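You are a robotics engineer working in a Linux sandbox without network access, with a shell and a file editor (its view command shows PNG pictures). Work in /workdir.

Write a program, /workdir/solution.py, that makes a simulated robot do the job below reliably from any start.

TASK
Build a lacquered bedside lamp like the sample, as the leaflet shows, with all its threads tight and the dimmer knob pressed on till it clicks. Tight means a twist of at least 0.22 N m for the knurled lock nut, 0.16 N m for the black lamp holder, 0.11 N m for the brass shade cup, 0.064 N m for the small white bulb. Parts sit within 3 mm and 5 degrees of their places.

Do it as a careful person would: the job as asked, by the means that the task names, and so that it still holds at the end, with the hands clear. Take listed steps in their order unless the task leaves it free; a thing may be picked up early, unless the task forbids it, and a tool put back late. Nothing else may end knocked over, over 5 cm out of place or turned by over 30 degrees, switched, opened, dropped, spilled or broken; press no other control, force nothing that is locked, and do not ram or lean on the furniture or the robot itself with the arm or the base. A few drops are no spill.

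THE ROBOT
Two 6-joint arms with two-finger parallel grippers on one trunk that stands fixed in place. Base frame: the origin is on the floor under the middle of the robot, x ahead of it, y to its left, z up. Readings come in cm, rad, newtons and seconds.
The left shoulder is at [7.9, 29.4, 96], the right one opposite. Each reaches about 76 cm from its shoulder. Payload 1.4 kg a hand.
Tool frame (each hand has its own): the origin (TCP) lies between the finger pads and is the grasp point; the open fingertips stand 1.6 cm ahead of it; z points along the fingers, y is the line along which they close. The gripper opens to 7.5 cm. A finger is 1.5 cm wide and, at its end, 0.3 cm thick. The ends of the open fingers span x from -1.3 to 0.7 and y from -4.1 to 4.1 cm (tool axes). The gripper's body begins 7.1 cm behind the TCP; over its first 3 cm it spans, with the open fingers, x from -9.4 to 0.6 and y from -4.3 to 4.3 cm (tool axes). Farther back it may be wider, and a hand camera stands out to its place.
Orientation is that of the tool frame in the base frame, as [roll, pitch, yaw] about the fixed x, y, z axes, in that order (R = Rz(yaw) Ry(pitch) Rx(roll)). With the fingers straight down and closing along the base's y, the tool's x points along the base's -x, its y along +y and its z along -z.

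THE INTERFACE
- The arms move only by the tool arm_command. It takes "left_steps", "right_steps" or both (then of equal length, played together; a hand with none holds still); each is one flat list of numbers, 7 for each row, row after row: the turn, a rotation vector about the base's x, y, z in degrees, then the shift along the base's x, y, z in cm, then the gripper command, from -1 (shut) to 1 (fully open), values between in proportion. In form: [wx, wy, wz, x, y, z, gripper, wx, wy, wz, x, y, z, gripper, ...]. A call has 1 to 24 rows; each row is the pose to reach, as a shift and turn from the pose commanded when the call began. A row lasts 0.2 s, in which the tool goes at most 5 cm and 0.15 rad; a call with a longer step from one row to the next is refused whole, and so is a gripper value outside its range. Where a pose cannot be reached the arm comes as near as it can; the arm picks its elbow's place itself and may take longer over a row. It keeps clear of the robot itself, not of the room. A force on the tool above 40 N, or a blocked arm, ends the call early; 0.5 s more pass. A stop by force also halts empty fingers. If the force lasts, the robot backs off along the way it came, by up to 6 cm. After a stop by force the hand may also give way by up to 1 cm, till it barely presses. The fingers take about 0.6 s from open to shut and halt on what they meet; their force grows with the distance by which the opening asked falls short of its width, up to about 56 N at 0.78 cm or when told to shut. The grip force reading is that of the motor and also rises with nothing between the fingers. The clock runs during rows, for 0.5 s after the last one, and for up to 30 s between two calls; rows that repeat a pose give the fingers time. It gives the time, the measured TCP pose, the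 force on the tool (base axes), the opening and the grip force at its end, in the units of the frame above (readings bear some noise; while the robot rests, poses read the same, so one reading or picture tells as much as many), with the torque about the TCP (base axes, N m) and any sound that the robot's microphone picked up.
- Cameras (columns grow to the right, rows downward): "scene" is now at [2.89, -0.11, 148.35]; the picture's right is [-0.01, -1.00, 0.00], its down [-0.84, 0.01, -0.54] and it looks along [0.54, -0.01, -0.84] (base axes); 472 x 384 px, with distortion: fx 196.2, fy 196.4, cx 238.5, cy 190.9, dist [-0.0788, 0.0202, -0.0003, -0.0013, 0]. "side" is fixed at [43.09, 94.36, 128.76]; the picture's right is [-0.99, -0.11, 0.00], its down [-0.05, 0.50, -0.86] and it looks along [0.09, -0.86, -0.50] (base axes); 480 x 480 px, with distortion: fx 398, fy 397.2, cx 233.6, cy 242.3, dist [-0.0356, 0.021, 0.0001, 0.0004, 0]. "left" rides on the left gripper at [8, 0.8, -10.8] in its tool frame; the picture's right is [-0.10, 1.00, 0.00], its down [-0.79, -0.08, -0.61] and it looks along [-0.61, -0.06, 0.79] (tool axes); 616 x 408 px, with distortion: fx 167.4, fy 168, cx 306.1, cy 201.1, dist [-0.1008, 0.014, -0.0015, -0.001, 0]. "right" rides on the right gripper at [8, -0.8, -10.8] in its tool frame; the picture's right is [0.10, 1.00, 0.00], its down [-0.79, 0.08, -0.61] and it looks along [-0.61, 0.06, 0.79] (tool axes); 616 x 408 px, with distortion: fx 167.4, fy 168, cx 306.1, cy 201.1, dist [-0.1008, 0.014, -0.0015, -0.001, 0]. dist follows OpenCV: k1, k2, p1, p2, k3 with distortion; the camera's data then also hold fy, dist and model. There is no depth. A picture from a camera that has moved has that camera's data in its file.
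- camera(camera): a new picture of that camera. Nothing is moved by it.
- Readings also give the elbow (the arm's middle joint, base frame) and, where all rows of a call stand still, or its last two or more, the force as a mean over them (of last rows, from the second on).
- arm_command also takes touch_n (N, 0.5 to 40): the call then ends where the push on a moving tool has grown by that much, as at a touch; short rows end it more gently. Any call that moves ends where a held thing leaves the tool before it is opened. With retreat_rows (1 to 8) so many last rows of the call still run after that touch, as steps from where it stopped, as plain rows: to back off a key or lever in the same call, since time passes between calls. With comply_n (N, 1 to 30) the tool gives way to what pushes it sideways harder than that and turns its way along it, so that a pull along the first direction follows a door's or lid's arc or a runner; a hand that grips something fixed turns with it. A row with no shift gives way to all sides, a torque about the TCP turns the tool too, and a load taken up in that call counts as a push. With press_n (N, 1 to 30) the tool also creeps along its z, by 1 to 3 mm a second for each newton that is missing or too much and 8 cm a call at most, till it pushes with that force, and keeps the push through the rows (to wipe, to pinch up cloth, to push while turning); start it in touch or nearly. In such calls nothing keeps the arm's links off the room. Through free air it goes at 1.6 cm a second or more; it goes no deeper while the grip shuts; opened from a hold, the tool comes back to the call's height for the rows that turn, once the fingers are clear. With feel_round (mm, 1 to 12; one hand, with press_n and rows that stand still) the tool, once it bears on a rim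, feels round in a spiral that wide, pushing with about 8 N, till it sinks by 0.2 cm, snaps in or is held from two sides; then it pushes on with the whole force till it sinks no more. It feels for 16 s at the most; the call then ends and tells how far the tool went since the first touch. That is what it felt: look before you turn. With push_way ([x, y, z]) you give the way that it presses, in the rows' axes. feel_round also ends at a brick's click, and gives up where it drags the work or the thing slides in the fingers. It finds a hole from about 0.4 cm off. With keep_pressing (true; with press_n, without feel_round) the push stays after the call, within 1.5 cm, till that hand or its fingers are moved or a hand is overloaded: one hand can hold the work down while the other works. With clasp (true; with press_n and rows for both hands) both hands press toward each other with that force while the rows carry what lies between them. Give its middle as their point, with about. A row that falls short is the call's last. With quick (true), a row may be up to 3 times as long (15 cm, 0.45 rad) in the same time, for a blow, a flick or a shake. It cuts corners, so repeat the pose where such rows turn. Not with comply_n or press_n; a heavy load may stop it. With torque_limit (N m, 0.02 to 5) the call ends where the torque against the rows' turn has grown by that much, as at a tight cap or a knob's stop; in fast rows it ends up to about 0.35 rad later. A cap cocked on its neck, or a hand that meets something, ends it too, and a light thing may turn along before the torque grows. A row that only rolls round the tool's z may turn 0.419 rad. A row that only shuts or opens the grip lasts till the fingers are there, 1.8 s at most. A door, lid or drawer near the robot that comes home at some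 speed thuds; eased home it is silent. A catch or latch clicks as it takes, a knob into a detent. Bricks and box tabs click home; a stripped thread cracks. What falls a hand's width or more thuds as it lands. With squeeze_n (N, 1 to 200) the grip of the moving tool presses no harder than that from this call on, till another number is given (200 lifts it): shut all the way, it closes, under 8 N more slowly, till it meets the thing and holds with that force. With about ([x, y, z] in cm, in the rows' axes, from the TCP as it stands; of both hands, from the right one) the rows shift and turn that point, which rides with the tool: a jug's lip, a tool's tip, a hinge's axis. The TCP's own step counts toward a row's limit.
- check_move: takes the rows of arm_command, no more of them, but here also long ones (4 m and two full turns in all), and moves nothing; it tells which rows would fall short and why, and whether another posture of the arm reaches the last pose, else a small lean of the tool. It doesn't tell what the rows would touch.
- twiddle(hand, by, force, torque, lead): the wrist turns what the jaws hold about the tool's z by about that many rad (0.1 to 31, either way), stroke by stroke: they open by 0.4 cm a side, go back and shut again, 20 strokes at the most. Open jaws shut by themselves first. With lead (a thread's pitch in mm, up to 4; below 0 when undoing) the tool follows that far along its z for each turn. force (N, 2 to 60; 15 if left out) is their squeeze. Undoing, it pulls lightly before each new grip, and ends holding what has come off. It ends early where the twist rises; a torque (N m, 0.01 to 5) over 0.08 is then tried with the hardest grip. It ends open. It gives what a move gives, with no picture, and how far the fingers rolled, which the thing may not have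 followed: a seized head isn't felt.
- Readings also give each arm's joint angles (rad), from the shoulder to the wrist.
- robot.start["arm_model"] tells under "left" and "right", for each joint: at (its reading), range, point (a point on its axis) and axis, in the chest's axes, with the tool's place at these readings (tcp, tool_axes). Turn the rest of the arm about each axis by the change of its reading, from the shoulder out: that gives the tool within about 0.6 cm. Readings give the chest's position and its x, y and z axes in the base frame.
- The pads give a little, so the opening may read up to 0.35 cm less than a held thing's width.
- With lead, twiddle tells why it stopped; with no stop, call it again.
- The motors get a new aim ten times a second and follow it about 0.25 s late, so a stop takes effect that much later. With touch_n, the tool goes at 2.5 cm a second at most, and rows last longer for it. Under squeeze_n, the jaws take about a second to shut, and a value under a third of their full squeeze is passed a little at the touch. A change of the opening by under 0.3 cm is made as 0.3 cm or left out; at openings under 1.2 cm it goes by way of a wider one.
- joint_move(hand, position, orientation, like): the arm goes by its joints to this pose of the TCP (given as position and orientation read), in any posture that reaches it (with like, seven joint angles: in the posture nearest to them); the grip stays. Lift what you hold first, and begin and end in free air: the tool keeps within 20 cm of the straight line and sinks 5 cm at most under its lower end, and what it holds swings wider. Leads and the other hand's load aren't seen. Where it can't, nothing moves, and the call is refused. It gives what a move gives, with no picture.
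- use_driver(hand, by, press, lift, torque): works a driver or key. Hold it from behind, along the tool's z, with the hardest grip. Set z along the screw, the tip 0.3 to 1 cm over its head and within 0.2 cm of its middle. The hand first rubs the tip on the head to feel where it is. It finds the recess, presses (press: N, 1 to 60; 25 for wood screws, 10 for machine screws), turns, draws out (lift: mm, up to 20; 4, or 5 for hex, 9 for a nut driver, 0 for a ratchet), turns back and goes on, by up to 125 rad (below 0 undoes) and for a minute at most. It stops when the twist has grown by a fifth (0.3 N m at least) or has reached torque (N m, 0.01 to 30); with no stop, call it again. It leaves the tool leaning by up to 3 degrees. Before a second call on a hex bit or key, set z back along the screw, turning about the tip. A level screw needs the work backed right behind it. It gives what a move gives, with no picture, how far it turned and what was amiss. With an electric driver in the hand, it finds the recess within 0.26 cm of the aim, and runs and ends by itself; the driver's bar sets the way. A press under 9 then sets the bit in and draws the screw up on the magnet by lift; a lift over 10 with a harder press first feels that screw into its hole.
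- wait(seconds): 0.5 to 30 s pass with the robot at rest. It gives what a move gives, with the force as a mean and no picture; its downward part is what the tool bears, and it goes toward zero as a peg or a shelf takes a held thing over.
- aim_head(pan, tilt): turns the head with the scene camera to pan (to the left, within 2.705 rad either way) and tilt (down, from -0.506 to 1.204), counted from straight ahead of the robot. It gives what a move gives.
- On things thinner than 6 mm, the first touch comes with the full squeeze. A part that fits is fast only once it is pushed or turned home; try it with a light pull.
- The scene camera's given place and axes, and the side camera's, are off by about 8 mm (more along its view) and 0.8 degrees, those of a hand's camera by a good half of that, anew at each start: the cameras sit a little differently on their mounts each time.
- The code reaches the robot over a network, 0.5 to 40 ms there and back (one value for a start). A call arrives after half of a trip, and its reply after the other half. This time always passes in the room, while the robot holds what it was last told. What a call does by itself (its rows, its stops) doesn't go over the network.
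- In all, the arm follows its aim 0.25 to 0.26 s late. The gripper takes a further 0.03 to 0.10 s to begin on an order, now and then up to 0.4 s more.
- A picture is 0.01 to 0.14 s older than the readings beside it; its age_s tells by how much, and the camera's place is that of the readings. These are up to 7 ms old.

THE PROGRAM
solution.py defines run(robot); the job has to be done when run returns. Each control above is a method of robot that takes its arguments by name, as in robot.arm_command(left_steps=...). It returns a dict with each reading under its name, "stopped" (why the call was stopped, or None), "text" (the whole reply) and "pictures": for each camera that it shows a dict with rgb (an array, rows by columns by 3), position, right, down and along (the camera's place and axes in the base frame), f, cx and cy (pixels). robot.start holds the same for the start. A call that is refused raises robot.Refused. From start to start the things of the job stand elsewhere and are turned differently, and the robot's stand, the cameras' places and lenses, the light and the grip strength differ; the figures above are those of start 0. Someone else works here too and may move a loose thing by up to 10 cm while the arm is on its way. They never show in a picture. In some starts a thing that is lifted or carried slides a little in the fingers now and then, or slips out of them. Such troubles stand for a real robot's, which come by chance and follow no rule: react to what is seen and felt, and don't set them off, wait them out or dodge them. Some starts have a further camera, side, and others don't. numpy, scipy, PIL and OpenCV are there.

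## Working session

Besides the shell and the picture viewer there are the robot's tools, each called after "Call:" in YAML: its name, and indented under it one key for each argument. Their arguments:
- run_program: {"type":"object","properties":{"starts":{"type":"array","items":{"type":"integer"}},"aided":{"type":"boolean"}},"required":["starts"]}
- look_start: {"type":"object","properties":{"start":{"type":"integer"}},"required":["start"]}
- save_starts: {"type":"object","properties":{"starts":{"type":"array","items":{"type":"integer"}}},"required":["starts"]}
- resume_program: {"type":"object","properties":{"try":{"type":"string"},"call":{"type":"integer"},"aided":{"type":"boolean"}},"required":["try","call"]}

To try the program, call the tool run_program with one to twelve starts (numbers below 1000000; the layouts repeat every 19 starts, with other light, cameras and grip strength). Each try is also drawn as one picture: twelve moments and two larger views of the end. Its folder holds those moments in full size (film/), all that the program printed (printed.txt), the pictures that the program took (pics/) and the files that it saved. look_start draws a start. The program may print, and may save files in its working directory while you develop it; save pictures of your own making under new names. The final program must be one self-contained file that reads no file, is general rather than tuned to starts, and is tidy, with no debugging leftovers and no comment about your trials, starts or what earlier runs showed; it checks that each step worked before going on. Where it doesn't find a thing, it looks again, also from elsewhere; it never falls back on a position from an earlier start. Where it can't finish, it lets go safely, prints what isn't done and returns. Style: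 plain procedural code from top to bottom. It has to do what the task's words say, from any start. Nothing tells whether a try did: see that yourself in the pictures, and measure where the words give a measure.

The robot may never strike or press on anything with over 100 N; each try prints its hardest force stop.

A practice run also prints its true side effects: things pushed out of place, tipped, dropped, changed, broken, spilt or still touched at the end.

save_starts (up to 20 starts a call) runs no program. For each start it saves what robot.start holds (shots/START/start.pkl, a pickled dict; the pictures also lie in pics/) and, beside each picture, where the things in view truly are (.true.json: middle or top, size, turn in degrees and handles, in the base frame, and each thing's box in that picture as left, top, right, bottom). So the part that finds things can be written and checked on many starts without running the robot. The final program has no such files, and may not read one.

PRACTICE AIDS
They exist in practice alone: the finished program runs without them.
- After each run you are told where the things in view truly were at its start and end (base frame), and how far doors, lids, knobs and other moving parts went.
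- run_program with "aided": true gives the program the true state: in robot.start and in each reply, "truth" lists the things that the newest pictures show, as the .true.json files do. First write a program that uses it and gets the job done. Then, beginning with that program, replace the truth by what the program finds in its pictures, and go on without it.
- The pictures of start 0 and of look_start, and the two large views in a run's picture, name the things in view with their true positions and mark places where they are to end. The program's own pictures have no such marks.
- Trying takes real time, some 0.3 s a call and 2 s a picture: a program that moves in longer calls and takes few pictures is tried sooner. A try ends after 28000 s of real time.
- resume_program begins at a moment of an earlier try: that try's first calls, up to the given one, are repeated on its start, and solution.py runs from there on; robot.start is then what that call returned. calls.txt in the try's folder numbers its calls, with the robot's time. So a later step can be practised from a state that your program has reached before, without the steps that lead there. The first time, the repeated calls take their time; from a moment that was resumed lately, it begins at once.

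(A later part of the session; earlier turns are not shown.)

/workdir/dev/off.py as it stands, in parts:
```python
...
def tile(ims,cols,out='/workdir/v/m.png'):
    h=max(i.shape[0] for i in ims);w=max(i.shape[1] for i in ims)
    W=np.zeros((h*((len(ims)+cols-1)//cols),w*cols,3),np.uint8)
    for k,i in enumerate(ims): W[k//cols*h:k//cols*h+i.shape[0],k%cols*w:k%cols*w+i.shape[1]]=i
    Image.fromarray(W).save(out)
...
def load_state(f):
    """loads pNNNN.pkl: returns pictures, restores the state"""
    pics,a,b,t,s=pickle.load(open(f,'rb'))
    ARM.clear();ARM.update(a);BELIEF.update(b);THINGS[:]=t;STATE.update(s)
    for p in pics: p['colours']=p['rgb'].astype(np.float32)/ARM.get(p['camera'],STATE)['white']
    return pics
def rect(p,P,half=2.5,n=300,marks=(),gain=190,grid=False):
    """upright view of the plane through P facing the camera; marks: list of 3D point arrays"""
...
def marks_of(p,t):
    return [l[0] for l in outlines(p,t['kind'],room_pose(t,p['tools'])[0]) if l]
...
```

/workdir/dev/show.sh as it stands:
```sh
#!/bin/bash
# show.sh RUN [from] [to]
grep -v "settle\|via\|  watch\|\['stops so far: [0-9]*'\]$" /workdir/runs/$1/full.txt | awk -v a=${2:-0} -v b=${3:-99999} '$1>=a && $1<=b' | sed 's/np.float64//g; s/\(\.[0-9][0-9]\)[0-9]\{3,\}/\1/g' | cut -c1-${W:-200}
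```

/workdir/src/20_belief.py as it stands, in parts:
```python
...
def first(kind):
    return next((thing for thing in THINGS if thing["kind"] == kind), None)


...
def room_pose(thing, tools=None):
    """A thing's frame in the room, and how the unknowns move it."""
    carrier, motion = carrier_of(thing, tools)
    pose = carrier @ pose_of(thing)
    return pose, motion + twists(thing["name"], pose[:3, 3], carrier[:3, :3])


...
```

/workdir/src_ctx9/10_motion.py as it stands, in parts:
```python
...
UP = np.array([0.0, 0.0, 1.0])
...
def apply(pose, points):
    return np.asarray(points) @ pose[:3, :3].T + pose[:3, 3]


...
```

View /workdir/runs/027_start3/film.png

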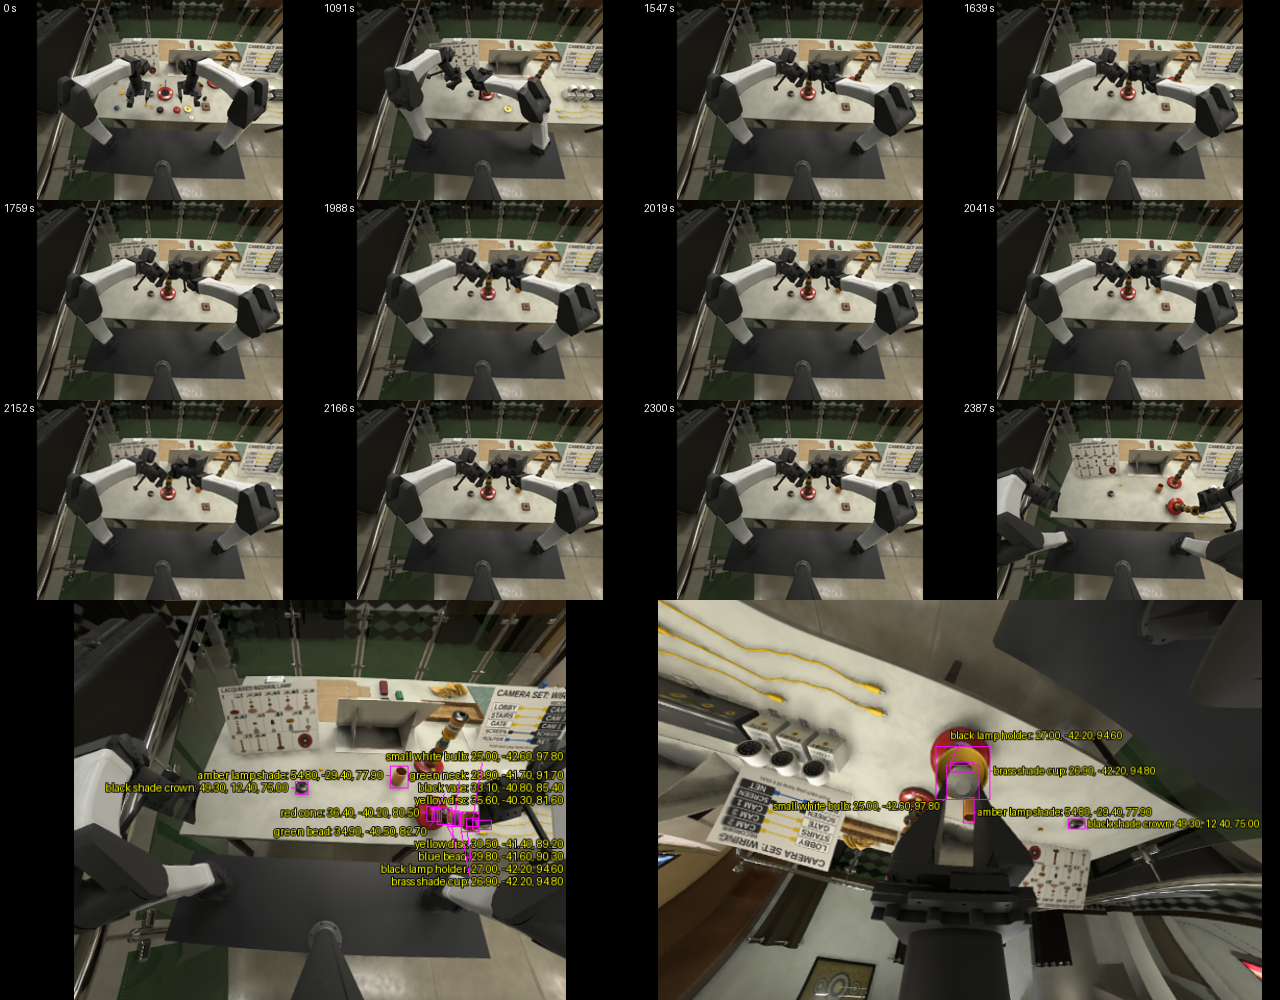

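```bash
cd /workdir && W=230 dev/show.sh 027_start3 888 1080 | grep -v "follow\|absent" | head -90
```

```text
888 == checkpoint cup 12 call 888 t 1486.9 real 3591
888   pick bulb 13 right -18 -123.03 4.57 4.26 [49.23 -9.65 75.3 ] [-0.31 -0.95  0.  ]
891   bulb 2.15 [ 48.21 -12.79  75.3 ] (array([ 47.43, -12.99,  75.3 ]), -112.0)
893   low None [0. 0.]
902   gripped 3.16 23.6 [3.04 0.   2.19] [-0.94  0.   -0.33]
904   lifted (0.1, 52) 3.16 [ 0.  0. -0.  0.  0.  0.]
912   over (0.32, 43) (0.85, 31) (0.18, 34) None [-0.04 -0.   -0.08  0.    0.03 -0.  ] [49.3  -2.73] 0.34 [0.03 0.03]
917   sunk [-0.08 -0.16  0.18] 30.95 [([50.3, -1.9, 98.8], -176.0, 26)]
919   sunk [-0.2  -0.28  0.24] 25.09 [([50.4, -1.7, 98.7], -175.0, 26)]
921   sunk [-0.23 -0.52  0.73] 24.02 [([50.5, -1.5, 98.2], -175.0, 26)]
923   rest [-0.21 -0.62  0.29] [0.04 0.02] 23.99 [([50.5, -1.4, 98.0], -175.0, 26)]
929   pulled 1.91 [([50.9, -1.6, 99.7], 150.0, 29)]
937   over (0.26, 36) (0.86, 31) (0.13, 33) None [ 0.  0.  0. -0.  0.  0.] [49.3  -2.73] 0.18 [0.01 0.  ]
943   sunk [-0.1  -0.07  0.1 ] 28.52 [([50.3, -2.0, 98.9], -176.0, 25)]
945   sunk [-0.13 -0.26  0.11] 24.53 [([50.3, -1.9, 98.8], -176.0, 25)]
947   sunk [-0.22 -0.42  0.17] 28.75 [([50.5, -1.8, 98.8], -176.0, 25)]
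949   sunk [-0.17 -0.53  0.46] 21.82 [([50.4, -1.6, 98.5], -175.0, 25)]
951   rest [-0.11 -0.68  0.14] [ 0.01 -0.  ] 22.83 [([50.3, -1.5, 98.2], -175.0, 25)]
957   pulled 1.56 [([50.6, -1.5, 99.3], 151.0, 28)]
965   over (0.34, 41) (0.85, 31) (0.18, 43) None [ 0.05  0.    0.19 -0.   -0.02  0.  ] [49.31 -2.73] 0.16 [-0.01 -0.01]
971   sunk [-0.03 -0.08  0.16] 28.86 [([50.2, -2.2, 98.9], -177.0, 24)]
973   sunk [-0.1  -0.13  0.14] 26.65 [([50.2, -2.1, 98.9], -176.0, 24)]
975   sunk [-0.19 -0.18  0.15] 31.53 [([50.3, -2.1, 98.9], -176.0, 24)]
977   sunk [-0.26 -0.25  0.19] 27.27 [([50.4, -2.0, 98.9], -176.0, 24)]
979   sunk [-0.42 -0.35  0.21] 28.52 [([50.5, -1.9, 98.9], -176.0, 24)]
984   over (0.41, 36) (0.84, 31) (0.14, 34) None [ 0.05  0.    0.21 -0.   -0.03  0.  ] [49.32 -2.71] 0.25 [0. 0.]
987   sunk [ 0.07 -0.06  0.16] 30.49 [([50.1, -2.1, 98.9], -176.0, 23)]
989   sunk [-0.03 -0.19  0.17] 26.12 [([50.1, -2.0, 98.9], -176.0, 23)]
991   sunk [-0.11 -0.26  0.19] 30.99 [([50.2, -1.9, 98.9], -176.0, 23)]
993   sunk [-0.15 -0.4   0.21] 27.19 [([50.3, -1.8, 98.8], -176.0, 23)]
995   sunk [-0.3  -0.49  0.23] 29.15 [([50.4, -1.8, 98.8], -176.0, 23)]
1001   over (0.51, 45) (0.81, 31) (0.21, 52) None [ 0.02 -0.    0.23 -0.   -0.03  0.  ] [49.33 -2.75] 0.74 [-0.03 -0.02]
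1020   over (0.11, 46) (0.8, 31) (0.05, 32) None [ 0.03 -0.    0.24 -0.   -0.03  0.  ] [49.25 -2.81] 0.18 [-0.03  0.  ]
1038   over (0.14, 46) (0.84, 31) (0.06, 32) None [ 0.03 -0.    0.24 -0.   -0.03  0.  ] [49.26 -2.79] 0.14 [-0.02  0.01]
1056   over (0.16, 47) (0.86, 31) (0.07, 31) None [ 0.03 -0.    0.25 -0.   -0.03  0.  ] [49.29 -2.77] 0.12 [-0.02  0.01]
1074   over (0.16, 46) (0.85, 31) (0.05, 32) None [ 0.03 -0.    0.24 -0.   -0.03  0.  ] [49.3  -2.74] 0.12 [-0.02  0.01]
1077   sunk [-0.24 -0.08 -0.93] 48.83 [([50.5, -2.4, 98.5], -175.0, 1)]
1079   sunk [-0.39 -0.21 -0.97] 43.86 [([50.7, -2.3, 98.5], -175.0, 1)]
1080   sunk [-0.39 -0.21 -0.97] 43.86 [([50.7, -2.3, 98.5], -175.0, 1)]
```

```bash
cd /workdir && python3 - <<'EOF'
import sys; sys.path.insert(0,'dev')
from off import *
ims=[]
for n in (891,893,904,912):
    ps=load_state(f'runs/027_start3/p{n:04d}.pkl')
    b=first('bulb')
    for p in ps:
        P=apply(room_pose(b,p['tools'])[0],3.0*UP)
        ims.append(rect(p,P,5,400,marks_of(p,b)))
        print(n,p['camera'])
tile(ims,3)
EOF
```

```text
Traceback (most recent call last):
  File "<stdin>", line 8, in <module>
  File "/workdir/src/20_belief.py", line 218, in room_pose
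    pose = carrier @ pose_of(thing)
                     ~~~~~~~^^^^^^^
  File "/workdir/src/20_belief.py", line 181, in pose_of
    return nudged(thing["anchor"], thing["name"])
  File "/workdir/src/20_belief.py", line 45, in nudged
    return frame(pose[:3, 3] + six[:3], turn(six[3:]) @ pose[:3, :3])
                 ~~~~^^^^^^^
TypeError: 'NoneType' object is not subscriptable
```

View /workdir/v/m.png

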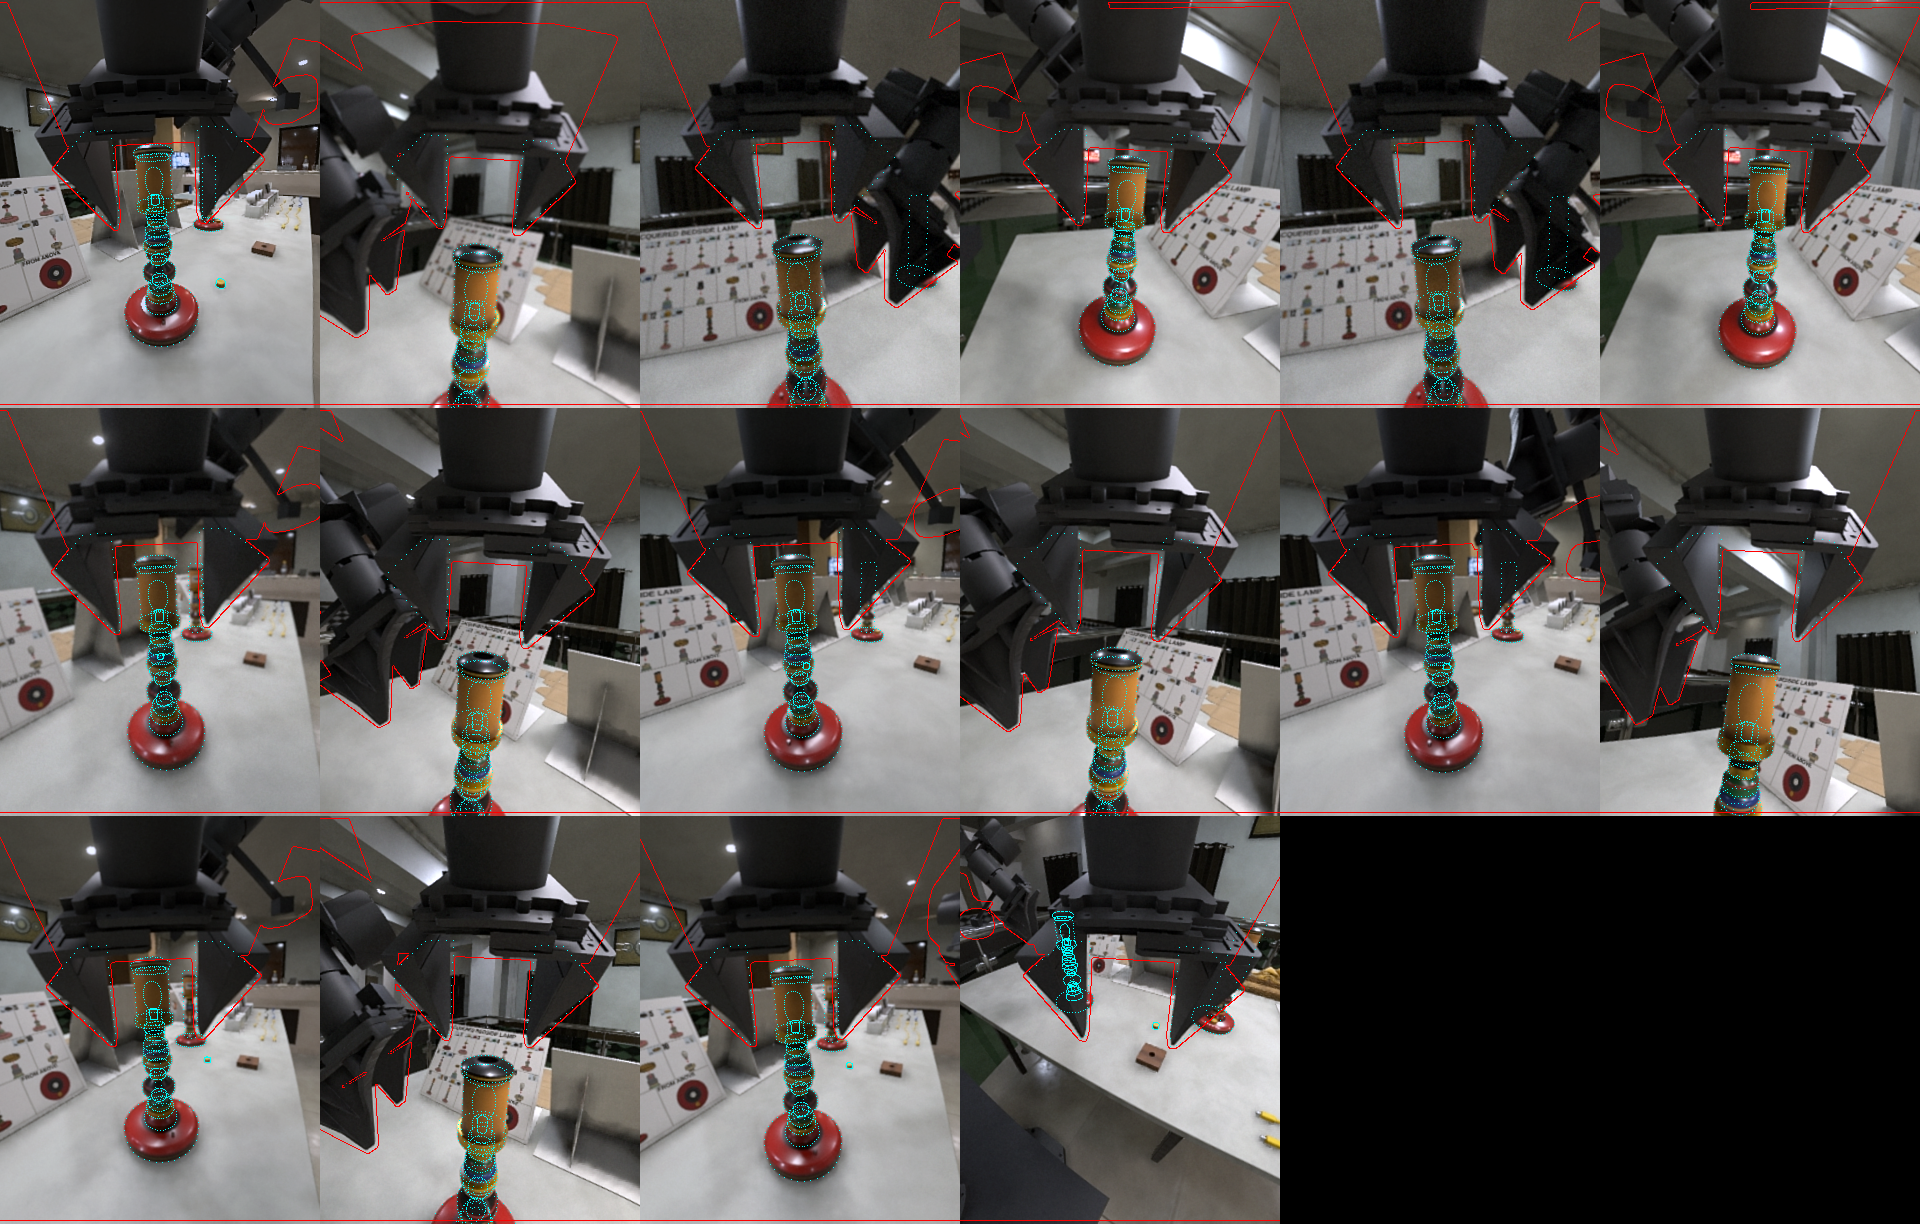

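```bash
cd /workdir && cat src/30_vision.py
```

```text
# ---------------------------------------------------------------- pictures

GRID = np.stack(np.meshgrid(np.arange(15, 85, 0.25), np.arange(-65, 70, 0.25), [TABLE], indexing="ij"), -1)[:, :, 0]
HUES = {"red": (335, 378), "yellow": (18, 70), "green": (95, 185), "blue": (195, 270)}


def camera_frame(data):
    return frame(data["position"], Rotation.from_matrix(np.array([data["right"], data["down"], data["along"]]).T).as_matrix())


def place_camera(picture):
    """Sets the picture's camera frame and tool frames from the present belief."""
    name = picture["camera"]
    picture["tools"] = {hand: true_tool(hand, picture[hand]) for hand in HANDS}
    carrier, motion = picture["tools"].get(name, (np.eye(4), 0))
    picture["pose"] = carrier @ nudged(picture["mount"], name + " mount")
    picture["motion"] = motion + twists(name + " mount", picture["pose"][:3, 3], carrier[:3, :3])


def project(picture, points):
    """Pixel places of points; far outside the picture for those beside or behind the camera."""
    local = (points - picture["pose"][:3, 3]) @ picture["pose"][:3, :3]
    ahead = local[..., 2] > 0.25 * np.linalg.norm(local, axis=-1)
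    x, y = (np.where(ahead, local[..., k] / np.maximum(local[..., 2], 1e-6), 4.0) for k in (0, 1))
    k1, k2, p1, p2, k3 = picture["dist"]
    r2 = x * x + y * y
    gain = 1 + r2 * (k1 + r2 * (k2 + r2 * k3))
    return np.stack([picture["f"] * (x * gain + 2 * p1 * x * y + p2 * (r2 + 2 * x * x)) + picture["cx"],
                     picture["fy"] * (y * gain + 2 * p2 * x * y + p1 * (r2 + 2 * y * y)) + picture["cy"]], -1)


def sample(image, pixels):
    pixels = np.atleast_3d(pixels.T).T.astype(np.float32) if pixels.ndim == 2 else pixels.astype(np.float32)
    return cv2.remap(image, pixels[..., 0], pixels[..., 1], cv2.INTER_LINEAR)


def free_view(picture):
    """Mask of the pixels that the robot itself does not cover."""
    mask = np.zeros(picture["rgb"].shape[:2], np.uint8)
    mask[3:-3, 3:-3] = 1
    for hand in HANDS:
        state, own = picture[hand], hand == picture["camera"]
        tool = picture["tools"][hand][0]
        pieces = [apply(tool, piece) for piece in fingers(state["width"]) + ([BODY[0] - 1.5 * UP, BODY[1]] if own else BODY)]
        if not own:
            pieces += links(chain(hand, state["motor"])[2])
        for k, piece in enumerate(pieces):
            pixels = project(picture, piece)
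            pixels = pixels[np.abs(pixels).max(1) < 1500]
            if len(pixels):
                hull = cv2.convexHull(pixels.round().astype(np.int32))
                cv2.fillConvexPoly(mask, hull, 0)
                cv2.polylines(mask, [hull], True, 0, 2 + own if k < 4 and STATE["calibrated"] else 17)
    return mask


def links(points):
    """The upper arm, the forearm and the wrist as convex pieces."""
    joint = 3.6 * np.array([[x, y, z] for x in (-1, 1) for y in (-1, 1) for z in (-1, 1)])
    return [np.vstack([points[k] + joint, points[k + 1] + joint]) for k in range(1, 5)]


def develop(data, camera):
    """Makes a picture ready for use, with its colours as shares of the table's colour."""
    picture = dict(data, camera=camera, mount=camera_frame(data), **{hand: posture(hand) for hand in HANDS})
    if camera in HANDS:
        picture["mount"] = np.linalg.inv(chain(camera, ARM[camera]["motor"])[0]) @ picture["mount"]
    place_camera(picture)
    picture["free"] = free_view(picture)
    colours = picture["rgb"].astype(np.float32)
    pixels = project(picture, GRID[70:200:4, 90:450:4].reshape(-1, 3))
    bare = (sample(picture["free"], pixels)[0] > 0) & ~covered(pixels, [line for _, line in known_outlines(picture)], 3.0)
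    seen = sample(colours, pixels)[0][bare]
    if len(seen) > 100:
        ARM.get(camera, STATE)["white"] = np.median(seen[seen.min(1) >= np.percentile(seen.min(1), 30)], axis=0) + 1
    picture["colours"] = colours / ARM.get(camera, STATE)["white"]
    return picture


def colour_masks(colours):
    """Which of the colours, given as shares of the table's, are those of the parts and of the bare table."""
    hue, strength, light = cv2.split(cv2.cvtColor(colours, cv2.COLOR_RGB2HSV))
    coloured = (strength > 0.3) & (strength * light > 0.07)
    masks = {name: coloured & ((hue - low) % 360 < high - low) for name, (low, high) in HUES.items()}
    masks["black"] = (light < 0.45) & (strength * light < 0.12)
    masks["table"] = (light > 0.6) & (strength < 0.16)
    return masks


def seen_from_above(picture, points, lines):
    """The pixel places of points, and which of them the picture shows steeply enough, past the robot and those outlines."""
    free = picture["free"].copy()
    for _, pixels, _ in lines:
        cv2.fillConvexPoly(free, pixels.round().astype(np.int32), 0)
    pixels, sight = project(picture, points), picture["pose"][:3, 3] - points
    return pixels, (sample(free, pixels) > 0) & (sight[..., 2] > 0.42 * np.linalg.norm(sight, axis=-1))


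def top_view(pictures, height):
    """The table as seen from above at that height over it: the pictures' median, past the robot and the known things."""
    grid, layers = GRID + height * UP, []
    for picture in pictures:
        pixels, valid = seen_from_above(picture, grid, [line for _, line in known_outlines(picture)])
        colours = sample(picture["colours"], pixels)
        bare = cv2.erode((colour_masks(colours)["table"] & valid).astype(np.float32), np.ones((5, 5)))[..., None]
        colours *= (cv2.blur(bare, (41, 41))[..., None] + 0.001) / (cv2.blur(colours * bare, (41, 41)) + 0.001)
        layers.append(np.where(valid[..., None], colours, np.inf))
    layers = np.sort(layers, axis=0)
    count = np.isfinite(layers).sum(0, keepdims=True)
    median = sum(np.take_along_axis(layers, np.maximum(count - k, 0) // 2, 0)[0] for k in (0, 1)) / 2
    return np.where(count[0] > 0, median, 1).astype(np.float32), count[0, ..., 0] > 0


def find_spots(pictures, height=0.9):
    """Patches of one colour that stand free on the table: their colour, middle and radius."""
    colours, valid = top_view(pictures, height)
    masks = colour_masks(colours)
    masks["white"] = masks["table"] & (cv2.GaussianBlur(colours.min(2), (0, 0), 1.0) > 1.06)
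    masks["any"] = ~masks["table"]
    spots = []
    for colour in ("red", "yellow", "green", "blue", "black", "white", "any"):
        mask = cv2.morphologyEx(masks[colour].astype(np.uint8), cv2.MORPH_CLOSE, np.ones((3, 3)))
        for contour in cv2.findContours(mask, cv2.RETR_LIST, cv2.CHAIN_APPROX_SIMPLE)[0]:
            hull = cv2.convexHull(contour)
            moments = cv2.moments(hull)
            radius = 0.25 * np.sqrt(moments["m00"] / np.pi)
            if not 0.6 < radius < 9 or cv2.arcLength(hull, True) * 0.25 > 9.5 * radius or cv2.contourArea(contour, True) > 0:
                continue
            middle = np.array([moments["m10"], moments["m01"]]) / moments["m00"]
            rays = hull[:, 0] - middle
            ring = middle + rays * (1 + 4 / np.linalg.norm(rays, axis=1, keepdims=True))
            if sample(masks["table"].astype(np.uint8), ring).mean() > 0.5:
                spots.append(dict(colour=colour, radius=radius, whole=sample(valid.astype(np.uint8), ring).mean() > 0.85,
                                  point=GRID[0, 0] + [0.25 * middle[1], 0.25 * middle[0], height]))
    return spots


# ---------------------------------------------------------------- fitting the belief to the pictures

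def improve(prior, jacobian, residual):
    """One Gauss-Newton step of the belief, from a prior given as mean and inverse covariance."""
    mean, information = prior
    BELIEF["cov"] = np.linalg.inv(information + jacobian.T @ jacobian)
    BELIEF["mean"] = BELIEF["mean"] + BELIEF["cov"] @ (information @ (mean - BELIEF["mean"]) - jacobian.T @ residual)


def align(pictures):
    """Brings the hand cameras' pictures into rough agreement with the first picture by their patches of colour."""
    prior = BELIEF["mean"].copy(), np.linalg.inv(BELIEF["cov"])
    spots = [[spot for spot in find_spots([picture]) if spot["whole"] and spot["colour"] not in ("white", "any")]
             for picture in pictures]
    sights = [np.array([np.linalg.solve(picture["pose"], np.r_[spot["point"], 1])[:3] for spot in found]).reshape(-1, 3)
              for picture, found in zip(pictures, spots)]
    for scale in (4, 3, 2, 1.5, 1, 0.7, 0.5, 0.5):
        seen = []
        for picture, sight in zip(pictures, sights):
            place_camera(picture)
            rays = sight @ picture["pose"][:3, :3].T
            rays /= rays[:, 2:]
            points = picture["pose"][:3, 3] + rays * (TABLE + 0.9 - picture["pose"][2, 3])
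            shifts = picture["motion"][:3] - np.cross(points[:, None], picture["motion"][3:].T).transpose(0, 2, 1)
            seen.append((points[:, :2], (shifts - rays[..., None] * shifts[:, 2:])[:, :2]))
        rows, residuals = [], []
        for found, (points, shifts) in zip(spots[1:], seen[1:]):
            for spot, point, shift in zip(found, points, shifts):
                alike = np.array([each["colour"] == spot["colour"] and 0.6 < spot["radius"] / each["radius"] < 1.7
                                  for each in spots[0]])
                gaps = np.linalg.norm(point - seen[0][0], axis=1) + 100 * ~alike
                k = gaps.argmin()
                weight = 2 / (1 + (gaps[k] / scale) ** 2)
                rows.append(weight * (shift - seen[0][1][k]))
                residuals.append(weight * (point - seen[0][0][k]))
        improve(prior, np.vstack(rows), np.concatenate(residuals))
    for picture in pictures:
        place_camera(picture)


def outline(picture, cloud):
    """Points along the outline of a convex piece, with their pixel places and outward normals; None if out of view."""
    pixels = project(picture, cloud)
    if np.abs(pixels).max() > 1500:
        return None
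    corners = cv2.convexHull(pixels.astype(np.float32), returnPoints=False)[:, 0]
    corners = np.r_[corners, corners[0]]
    sides = np.diff(pixels[corners], axis=0)
    along = np.r_[0, np.cumsum(np.linalg.norm(sides, axis=1))]
    stops = (np.arange(36) + 0.5) / 36 * along[-1]
    side = np.searchsorted(along, stops) - 1
    share = ((stops - along[side]) / np.diff(along)[side])[:, None]
    points = cloud[corners[side]] * (1 - share) + cloud[corners[side + 1]] * share
    normals = sides[side][:, ::-1] * [1, -1] / np.diff(along)[side, None]
    return points, project(picture, points), normals


def find_edges(picture, pixels, normals, span):
    """How far along each normal the nearest strong edge lies, and its contrast."""
    steps = np.arange(-span - 1.5, span + 1.51, 0.25)
    places = (pixels[:, None] + normals[:, None] * steps[:, None]).astype(np.float32)
    colours = cv2.remap(picture["colours"], places[..., 0], places[..., 1], cv2.INTER_CUBIC)
    contrast, outside, steps = np.linalg.norm(colours[:, 6:] - colours[:, :-6], axis=2), colours[:, 6:], steps[3:-3]
    greyness = np.clip(1.6 - 2.5 * np.ptp(outside, axis=2) / (outside.max(2) + 0.05), 0.15, 1)
    best = (contrast * greyness * np.exp(-0.5 * (steps / span) ** 2))[:, 3:-3].argmax(1) + 3
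    row = np.arange(len(pixels))
    for _ in range(3):
        best = np.clip(best - 1 + contrast[row[:, None], best[:, None] + [-1, 0, 1]].argmax(1), 2, len(steps) - 3)
    before, peak, after = (contrast[row, best + k] for k in (-2, 0, 2))
    return steps[best] + np.clip(0.25 * (before - after) / np.minimum(before - 2 * peak + after, -1e-6), -0.5, 0.5), peak


def covered(pixels, lines, margin):
    """Which pixel places lie inside any of the outlines, or within the margin of one."""
    inside = np.zeros(len(pixels), bool)
    for _, places, normals in lines:
        inside |= (pixels @ normals.T - (places * normals).sum(1)).max(1) < margin
    return inside


def measure(picture, line, usable, span):
    """Compares an outline with the picture: the gaps in pixels, their contrast, and how a twist of the thing moves them."""
    points, pixels, normals = (part[usable] for part in line)
    gaps, contrast = find_edges(picture, pixels, normals, span)
    slopes = ((project(picture, points[:, None] + 0.01 * np.eye(3)) - pixels[:, None]) * normals[:, None]).sum(2) / 0.01
    return -gaps, contrast, np.c_[slopes, np.cross(points, slopes)]


def outlines(picture, kind, pose):
    return [outline(picture, apply(pose, cloud)) for cloud in clouds(kind)]


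def compare(picture, kind, lines, others, span):
    """Measures what can be seen of a thing's outline past the robot and the other things."""
    results = []
    for line in lines if kind in ("holder", "bulb") else lines[:1]:
        if line is not None:
            usable = sample(picture["free"], line[1])[0] > 0
            usable &= ~covered(line[1], others, 2.0) & ~covered(line[1], [o for o in lines if o and o is not line], 1.0)
            if usable.sum() > 5:
                results.append(measure(picture, line, usable, span))
    return [np.concatenate(part) for part in zip(*results)]


def trust(gaps, contrast, span):
    return np.clip(contrast / 0.2 - 0.2, 0, 1) / (1 + (gaps / (0.3 * span)) ** 2)


def adjust(pictures, spans=(3, 2, 1.5), prior=None):
    """Fits the belief to the outlines of the things in the pictures."""
    prior = prior or (BELIEF["mean"].copy(), np.linalg.inv(BELIEF["cov"]))
    things = placed_things()
    for span in spans:
        rows, residuals = [np.zeros((0, len(prior[0])))], [np.zeros(0)]
        for picture in pictures:
            place_camera(picture)
            poses = [room_pose(thing, picture["tools"]) for thing in things]
            lines = [outlines(picture, thing["kind"], pose) for thing, (pose, _) in zip(things, poses)]
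            picture["match"] = {}
            for thing, (_, motion), own in zip(things, poses, lines):
                others = [line for group in lines if group is not own for line in group if line]
                result = compare(picture, thing["kind"], own, others, span)
                if not result or (thing["kind"], thing["on"]) == ("bulb", "table"):
                    continue
                gaps, contrast, slopes = result
                weights = trust(gaps, contrast, span)
                picture["match"][thing["name"]] = weights.mean(), len(gaps)
                picture.setdefault("gaps", {})[thing["name"]] = gaps, contrast  #D
                if weights.mean() > 0.3 * (span < 2.5):
                    block = np.c_[slopes @ (motion - picture["motion"]), gaps]
                    block -= 0.6 * weights @ block / (weights.sum() + 1)
                    block *= np.sqrt(weights)[:, None] / (0.3 if thing["kind"] == "base" else 0.7)
                    rows.append(block[:, :-1])
                    residuals.append(block[:, -1])
        improve(prior, np.vstack(rows), np.concatenate(residuals))
    for picture in pictures:
        place_camera(picture)


def colour_share(pictures, colour, points):
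    """The share of these points that show the colour, wherever the pictures show them. Glare counts half."""
< truncated lines 281-286 >
...rs.min(2) > 1))
        shares += list(share[sample(picture["free"], pixels) > 0])
    return np.mean(shares) if shares else 0.0


def shows_colour(pictures, kind, pose):
    cloud = clouds(kind)[0]
    return colour_share(pictures, KINDS[kind][0], apply(pose, cloud.mean(0) + 0.75 * (cloud - cloud.mean(0))[::5]))


def known_outlines(picture, leave_out=None):
    """The colour and outline of each piece of the known things."""
    return [(KINDS[thing["kind"]][0], line) for thing in placed_things() if thing is not leave_out
            for line in outlines(picture, thing["kind"], room_pose(thing, picture["tools"])[0]) if line]


def hiding(picture, kind, pose):
    """The known outlines within which that of a thing in this frame cannot be made out."""
    cloud, eye = apply(pose, clouds(kind)[0]), picture["pose"][:3, 3]
    distance, lowest = np.linalg.norm(cloud.mean(0) - eye), cloud[:, 2].min()
    return [line for colour, line in picture["known"] if colour == KINDS[kind][0]
            or line[0][:, 2].max() > lowest + 0.5 and np.linalg.norm(line[0] - eye, axis=1).min() < distance]


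def fit_outline(pictures, kind, pose, freedom, spans=(5, 3, 2, 1.5)):
    """Shifts and turns a frame, as the columns of freedom allow, till a thing of that kind fits the pictures.

    Gives how well it fits then, and the frame."""
    others = [hiding(picture, kind, pose) for picture in pictures]
    for span in spans:
        results = [compare(picture, kind, outlines(picture, kind, pose), lines, span) for picture, lines in zip(pictures, others)]
        if not any(results):
            return 0.0, pose
        gaps, contrast, slopes = (np.concatenate(part) for part in zip(*filter(None, results)))
        weights = trust(gaps, contrast, span)
        if weights.mean() < 0.12:
            return 0.0, pose
        slopes = np.c_[slopes[:, :3], slopes[:, 3:] - np.cross(pose[:3, 3], slopes[:, :3])] @ freedom
        step = -freedom @ np.linalg.solve(slopes.T @ (slopes * weights[:, None]) + np.eye(6), slopes.T @ (weights * gaps))
        pose = frame(pose[:3, 3] + step[:3], turn(step[3:]) @ pose[:3, :3])
    return weights.sum() / (len(weights) + 15) * min(1, 0.2 + 1.5 * shows_colour(pictures, kind, pose)), pose


def best_of(fits):
    return max(fits, key=lambda fit: fit[0], default=(0.0, None))


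def try_kind(pictures, kind, point):
    """Fits an upright thing on the table near a point. The sample differs from the bare base by its shade."""
    score, pose = fit_outline(pictures, kind, frame([*point[:2], TABLE]), np.diag([1.0, 1, 0, 0, 0, 0]))
    if kind in ("base", "sample") and score > 0 and not STATE["calibrated"]:
        shaded = colour_share(pictures, "yellow", apply(pose, np.linspace(21 * UP, 27 * UP, 10))) > 0.35
        score *= shaded == (kind == "sample")
    return score, pose


def follow_up(pictures, thing, sigma):
    """Looks round about a thing's believed place, in case it has moved by about sigma. Gives its new frame, or None."""
    kind, carrier, pose = thing["kind"], carrier_of(thing)[0], room_pose(thing)[0]
    freedom = np.kron(np.eye(2), carrier[:3, :3]) * sigma
    for picture in pictures:
        picture["known"] = known_outlines(picture, thing)
    doubtful = thing.get("fallen") and thing["on"] in HANDS and len(pictures) > 1 and kind not in EITHER_WAY_UP
    near = fit_outline(pictures, kind, pose, 0.2 * freedom, (3, 2, 1.5))
    far = best_of(fit_outline(pictures, kind, start, freedom, (span, span, 5, 3, 2, 1.5))
                  for start in [pose] + [upside_down(kind, pose)] * bool(doubtful) for span in (6, 12))
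    log("    follow", thing["name"], near[0], far[0], (np.linalg.inv(pose) @ far[1])[:3, 2:].T.ravel(), level=2)  #D
    if far[0] > max(near[0] + (0.16 if thing["on"] == "base" else 0.08), 0.25):
        log("  MOVED", thing["name"], near[0], far[0], far[1][:3, 3] - pose[:3, 3], far[1][:3, 2], level=0)  #D
        return np.linalg.inv(carrier) @ far[1]
    return None


def colour_votes(pictures, colour, layer):
    """For each point of a level layer, the share of the pictures that show a colour there which no known thing accounts for."""
    votes, count = np.zeros(layer.shape[:2], np.float32), 0.7
    for picture in pictures:
        pixels, valid = seen_from_above(picture, layer, [
            line for own_colour, line in picture["known"] if own_colour == colour or line[0][:, 2].max() > layer[0, 0, 2]])
        masks = colour_masks(sample(picture["colours"], pixels))
        glossy_black = ~np.any([masks[name] for name in ("table", *HUES)], axis=0)
        votes += valid & (glossy_black if colour == "black" else masks[colour])
        count = count + valid
    return votes / count


def coloured_places(pictures, kind):
    """The points over the table, the likeliest first, round which a kind's colour shows that was not there at first."""
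    grid, size, scores = GRID[::2, ::2] + np.array([0.6, 1.5, 3.0, 4.0])[:, None, None, None] * UP, radius_of(kind), []
    for layer in grid:
        now, before = (colour_votes(each, KINDS[kind][0], layer) for each in (pictures, STATE["first pictures"]))
        new = np.maximum(now - cv2.dilate(before, np.ones((3, 3))), 0) ** 2
        scores.append(cv2.GaussianBlur(new, (0, 0), size) - 0.6 * cv2.GaussianBlur(new, (0, 0), 4 * size))
    scores, places = np.array(scores), []
    while scores.max() > 0.04 and len(places) < 4:
        places.append(grid[np.unravel_index(scores.argmax(), scores.shape)])
        scores[np.linalg.norm((grid - places[-1])[..., :2], axis=-1) < 1.5 * size + 1] = 0
    return places


def resting_pose(kind, point, tilt, heading, floor=TABLE):
    """The frame of a thing that lies on a floor with its middle over a point and its axis tilted toward a heading."""
    pose = frame(rotation=Rotation.from_euler("ZY", [heading, tilt], degrees=True).as_matrix())
    points = apply(pose, np.vstack(clouds(kind)))
    pose[:3, 3] = np.r_[point[:2] - 0.5 * height_of(kind) * pose[:2, 2], floor - points[:, 2].min()]
    return pose


def find_fallen(pictures, thing):
    """Looks for a thing in any way that it may have come to rest: upright, upside down, on its side, or on or against another."""
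    kind, fits = thing["kind"], []
    for picture in pictures:
        picture["known"] = known_outlines(picture)
    flat, free = np.array([1, 1, 0, 0, 0, 0]), np.array([1, 1, 0.5, 0.15, 0.15, 0.15])
    for point in coloured_places(pictures, kind):
        views = [picture for picture in pictures if sample(picture["free"], project(picture, point + CIRCLE[::8])).all()]
        views = sorted(views, key=lambda picture: np.linalg.norm(picture["pose"][:3, 3] - point))[:8]
        floor = max(TABLE, point[2] - height_of(kind) / 2)
        starts = [(resting_pose(kind, point, tilt, 0), flat, 0.03 * (tilt > 0)) for tilt in (0, 180)]
        starts += [(resting_pose(kind, point, tilt, 0, floor), free, 0.08 + 0.03 * (tilt > 0)) for tilt in (0, 180)]
        starts += [(resting_pose(kind, point, tilt, heading), free, 0.1) for tilt in (35, 90, 140) for heading in range(0, 360, 45)]
        for pose, freedom, doubt in starts:
            score, pose = fit_outline(views, kind, pose, np.diag(freedom), (7, 5, 4, 3, 2, 1.5))
            if points_of(thing, pose)[:, 2].min() > TABLE - 0.35:
                fits.append((score - doubt, pose, 0.3 * freedom))
    STATE["fits"] = fits  #D
    score, *found = best_of(fits)
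    log("  fallen", thing["name"], score, found[0] is not None and (found[0][:3, 3], found[0][:3, 2]), level=0)  #D
    if score > 0.3:
        put(thing, *found)
        thing["fallen"] = True


def find_bulb(pictures, near=None):
    """The frame of the lying bulb, or None. It is bluer than the table and its shadow, and its cap is darker than its glass."""
    colours, valid = top_view(pictures, 1.3)
    light = colours.mean(2).clip(0.5, 1.3)
    blue = ((colours[..., 2] - colours[..., :2].mean(2)) / light).clip(-0.02, 0.07)
    odd = (np.ptp(colours, axis=2) > 0.2).astype(np.float32) + 0.3 * ~valid
    if near is not None:
        odd += np.linalg.norm(GRID[..., :2] - near[:2], axis=2) > 7
    offsets, best = np.moveaxis(np.mgrid[-20:21, -20:21] * 0.25, 0, -1), (0.0, None)
    for heading in np.radians(np.arange(0, 360, 4)):
        along, across = offsets @ [np.cos(heading), np.sin(heading)], offsets @ [-np.sin(heading), np.cos(heading)]
        size = np.hypot(along / 2.0, across / 1.25)
        glass, cap = np.clip(5 - 5 * size, 0, 1), np.clip(2.8 - 4 * np.maximum(abs(along - 2.85), abs(across)), 0, 1)
        ring = ((size > 1.15) & (size < 1.9) | (np.hypot(along - 2.85, across) < 1.8)) & (np.hypot(along - 2.7, across) > 1.1) & (size > 1.15)
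        glass, cap, ring = (part / part.sum() for part in (glass, cap, ring))
        score = sum(np.tanh(cv2.filter2D(image, -1, kernel) / scale) for image, kernel, scale in (
            (blue, glass - ring, 0.06), (blue, cap - ring, 0.08), (light, glass - ring, 0.4), (light, glass - cap, 0.5)))
        score -= 2 * cv2.filter2D(odd, -1, glass + ring)
        cell = np.unravel_index(score.argmax(), score.shape)
        if score[cell] > best[0]:
            weights = np.exp(30 * (score - score[cell]))
            best = score[cell], lying_bulb((GRID * weights[..., None]).sum((0, 1)) / weights.sum(), heading)
    STATE["bulb score"] = best[0]  #D
    return best[1] if best[0] > 0.9 else None


def find_pin(pictures):
    """The frame of the knob's pin on the lamp's base, or None. It is less red than the base beside it, and not as bright as glare."""
    headings = np.arange(80, 280, 0.5)
    points = np.array([[on_lamp(height, 4.7 * level_way(heading)) for heading in headings] for height in (2.7, 2.85, 3.0)])
    scores = np.zeros(len(headings) - 40)
    for picture in pictures:
        pixels = project(picture, points)
        colours, free = sample(picture["colours"], pixels).mean(0), sample(picture["free"], pixels).all(0)
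        red, green, _ = ((colours[:-40] + colours[40:]) / 2 - colours[20:-20]).T
        scores += np.clip(np.minimum(red - green, red + 0.1), -0.03, 0.15) * (free[:-40] & free[40:])
    weights = np.maximum(scores - 0.7 * scores.max(), 0) * (np.abs(np.arange(len(scores)) - scores.argmax()) < 16)
    STATE["pin scores"] = scores  #D
    log("  pin", scores.max(), len(pictures), headings[20:-20] @ weights / (weights.sum() + 1e-9))  #D
    return frame(4.7 * level_way(headings[20:-20] @ weights / weights.sum()) + 2.5 * UP) if scores.max() > 0.17 else None


def search(pictures, wanted):
    """Looks in the pictures for the wanted upright things, and places those that it finds."""
    kinds, fits, sites = sorted({thing["kind"] for thing in wanted}), [], []
    spots = [spot for spot in find_spots(pictures)
             if all(np.linalg.norm(spot["point"][:2] - each[:2]) > 1 for each in STATE["clutter"])]
    for picture in pictures:
        picture["known"] = known_outlines(picture)
    for kind in kinds:
        for spot in find_spots(pictures, 3.9) if kind == "shade" else spots:
            views = [p for p in pictures if p["pose"][2, 3] - TABLE > 0.35 * np.linalg.norm(p["pose"][:3, 3] - spot["point"])]
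            glaring = spot["colour"] == "white" and kind in ("disc", "spacer", "nut", "cup")
            if (spot["colour"] in (KINDS[kind][0], "any") or glaring) and 0.5 < spot["radius"] / radius_of(kind) < 2:
                fits.append((*try_kind(views, kind, spot["point"]), kind))
    for score, pose, kind in sorted(fits, key=lambda fit: -fit[0]):
        gaps = [np.linalg.norm(site["place"] - pose[:3, 3]) for site in sites]
        near = [(gap, site) for gap, site in zip(gaps, sites) if gap < site["radius"] + 0.7 * radius_of(kind)]
        if not near:
            sites.append({"place": pose[:3, 3], "radius": radius_of(kind), kind: (score, pose)})
        elif near[0][0] < 1.5:
            near[0][1].setdefault(kind, (score, pose))
    STATE["sites"] = sites if len(wanted) > 10 else STATE.get("sites")  #D
    scores = np.array([[site.get(thing["kind"], [0])[0] for site in sites] for thing in wanted]).reshape(len(wanted), -1)
    for row, column in zip(*linear_sum_assignment(scores, maximize=True)):
        if scores[row, column] > 0.25:
            put(wanted[row], sites[column][wanted[row]["kind"]][1], [0.5, 0.5, 0, 0, 0, 0])


def missing_things():
    return [thing for thing in THINGS if thing["anchor"] is None and thing["kind"] != "bulb"]


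def fit_of(pictures, thing):
    """How well a thing's outline fitted the pictures when the belief was last adjusted to them."""
    matches = np.array([picture["match"].get(thing["name"], (0, 0)) for picture in pictures])
    return matches[:, 0] @ matches[:, 1] / (matches[:, 1].sum() + 5)


def first_sight(pictures):
    """Finds all things, and with them the errors of the arms and cameras."""
    THINGS[:] = [dict(name=f"{kind} {k}", kind=kind, level=level, anchor=None, on="table")
                 for k, (kind, level) in enumerate(PARTS + [("base", 0), ("sample", 0)])]
    start = dict(BELIEF)
    align(pictures)
    for _ in range(2):
        for thing in THINGS:
            lose(thing)
        for _ in range(2):
            if missing_things():
                search(pictures, missing_things())
        size = len(start["mean"])
        mean, cov = BELIEF["mean"].copy(), BELIEF["cov"].copy()
        mean[:size], cov[:size, :size] = start["mean"], start["cov"]
        adjust(pictures, (4, 3, 2, 1.5), (mean, np.linalg.inv(cov)))
    place_bulb(pictures)
    known = obstacles()
    STATE["clutter"] = [[*spot["point"][:2], spot["radius"], TABLE + 2.3, TABLE] for spot in find_spots(pictures)
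                        if spot["colour"] != "white" and room_around(spot["point"], known) > 1.5]
    for picture in pictures:
        picture["known"] = known_outlines(picture)
    STATE.update({"calibrated": True, "first pictures": pictures})


def place_bulb(pictures):
    bulb = first("bulb")
    if bulb["on"] == "table":
        lose(bulb)
        pose = find_bulb(pictures)
        if pose is not None:
            put(bulb, pose, [0] * 6)


def second_sight(pictures):
    """Finds out which things on the table are no longer where they were, and where they are now."""
    before = [(thing, pose_of(thing)) for thing in placed_things() if thing["on"] == "table" and thing["kind"] != "bulb"]
    for thing, _ in before:
        loosen(thing["name"], [0.1, 0.1, 0, 0, 0, 0])
    adjust(pictures)
    for thing, _ in before:
        if fit_of(pictures, thing) < 0.3:
            log("  gone", thing["name"], fit_of(pictures, thing), level=0)  #D
            lose(thing)
    for thing in missing_things()[::-1]:
        if thing["level"]:
            find_fallen(pictures, thing)
        if thing["anchor"] is None:
            search(pictures, [thing])
    for thing, pose in before:
        if thing["anchor"] is None:
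            put(thing, pose, [0.3, 0.3, 0, 0, 0, 0])
    adjust(pictures)
    place_bulb(pictures)
```

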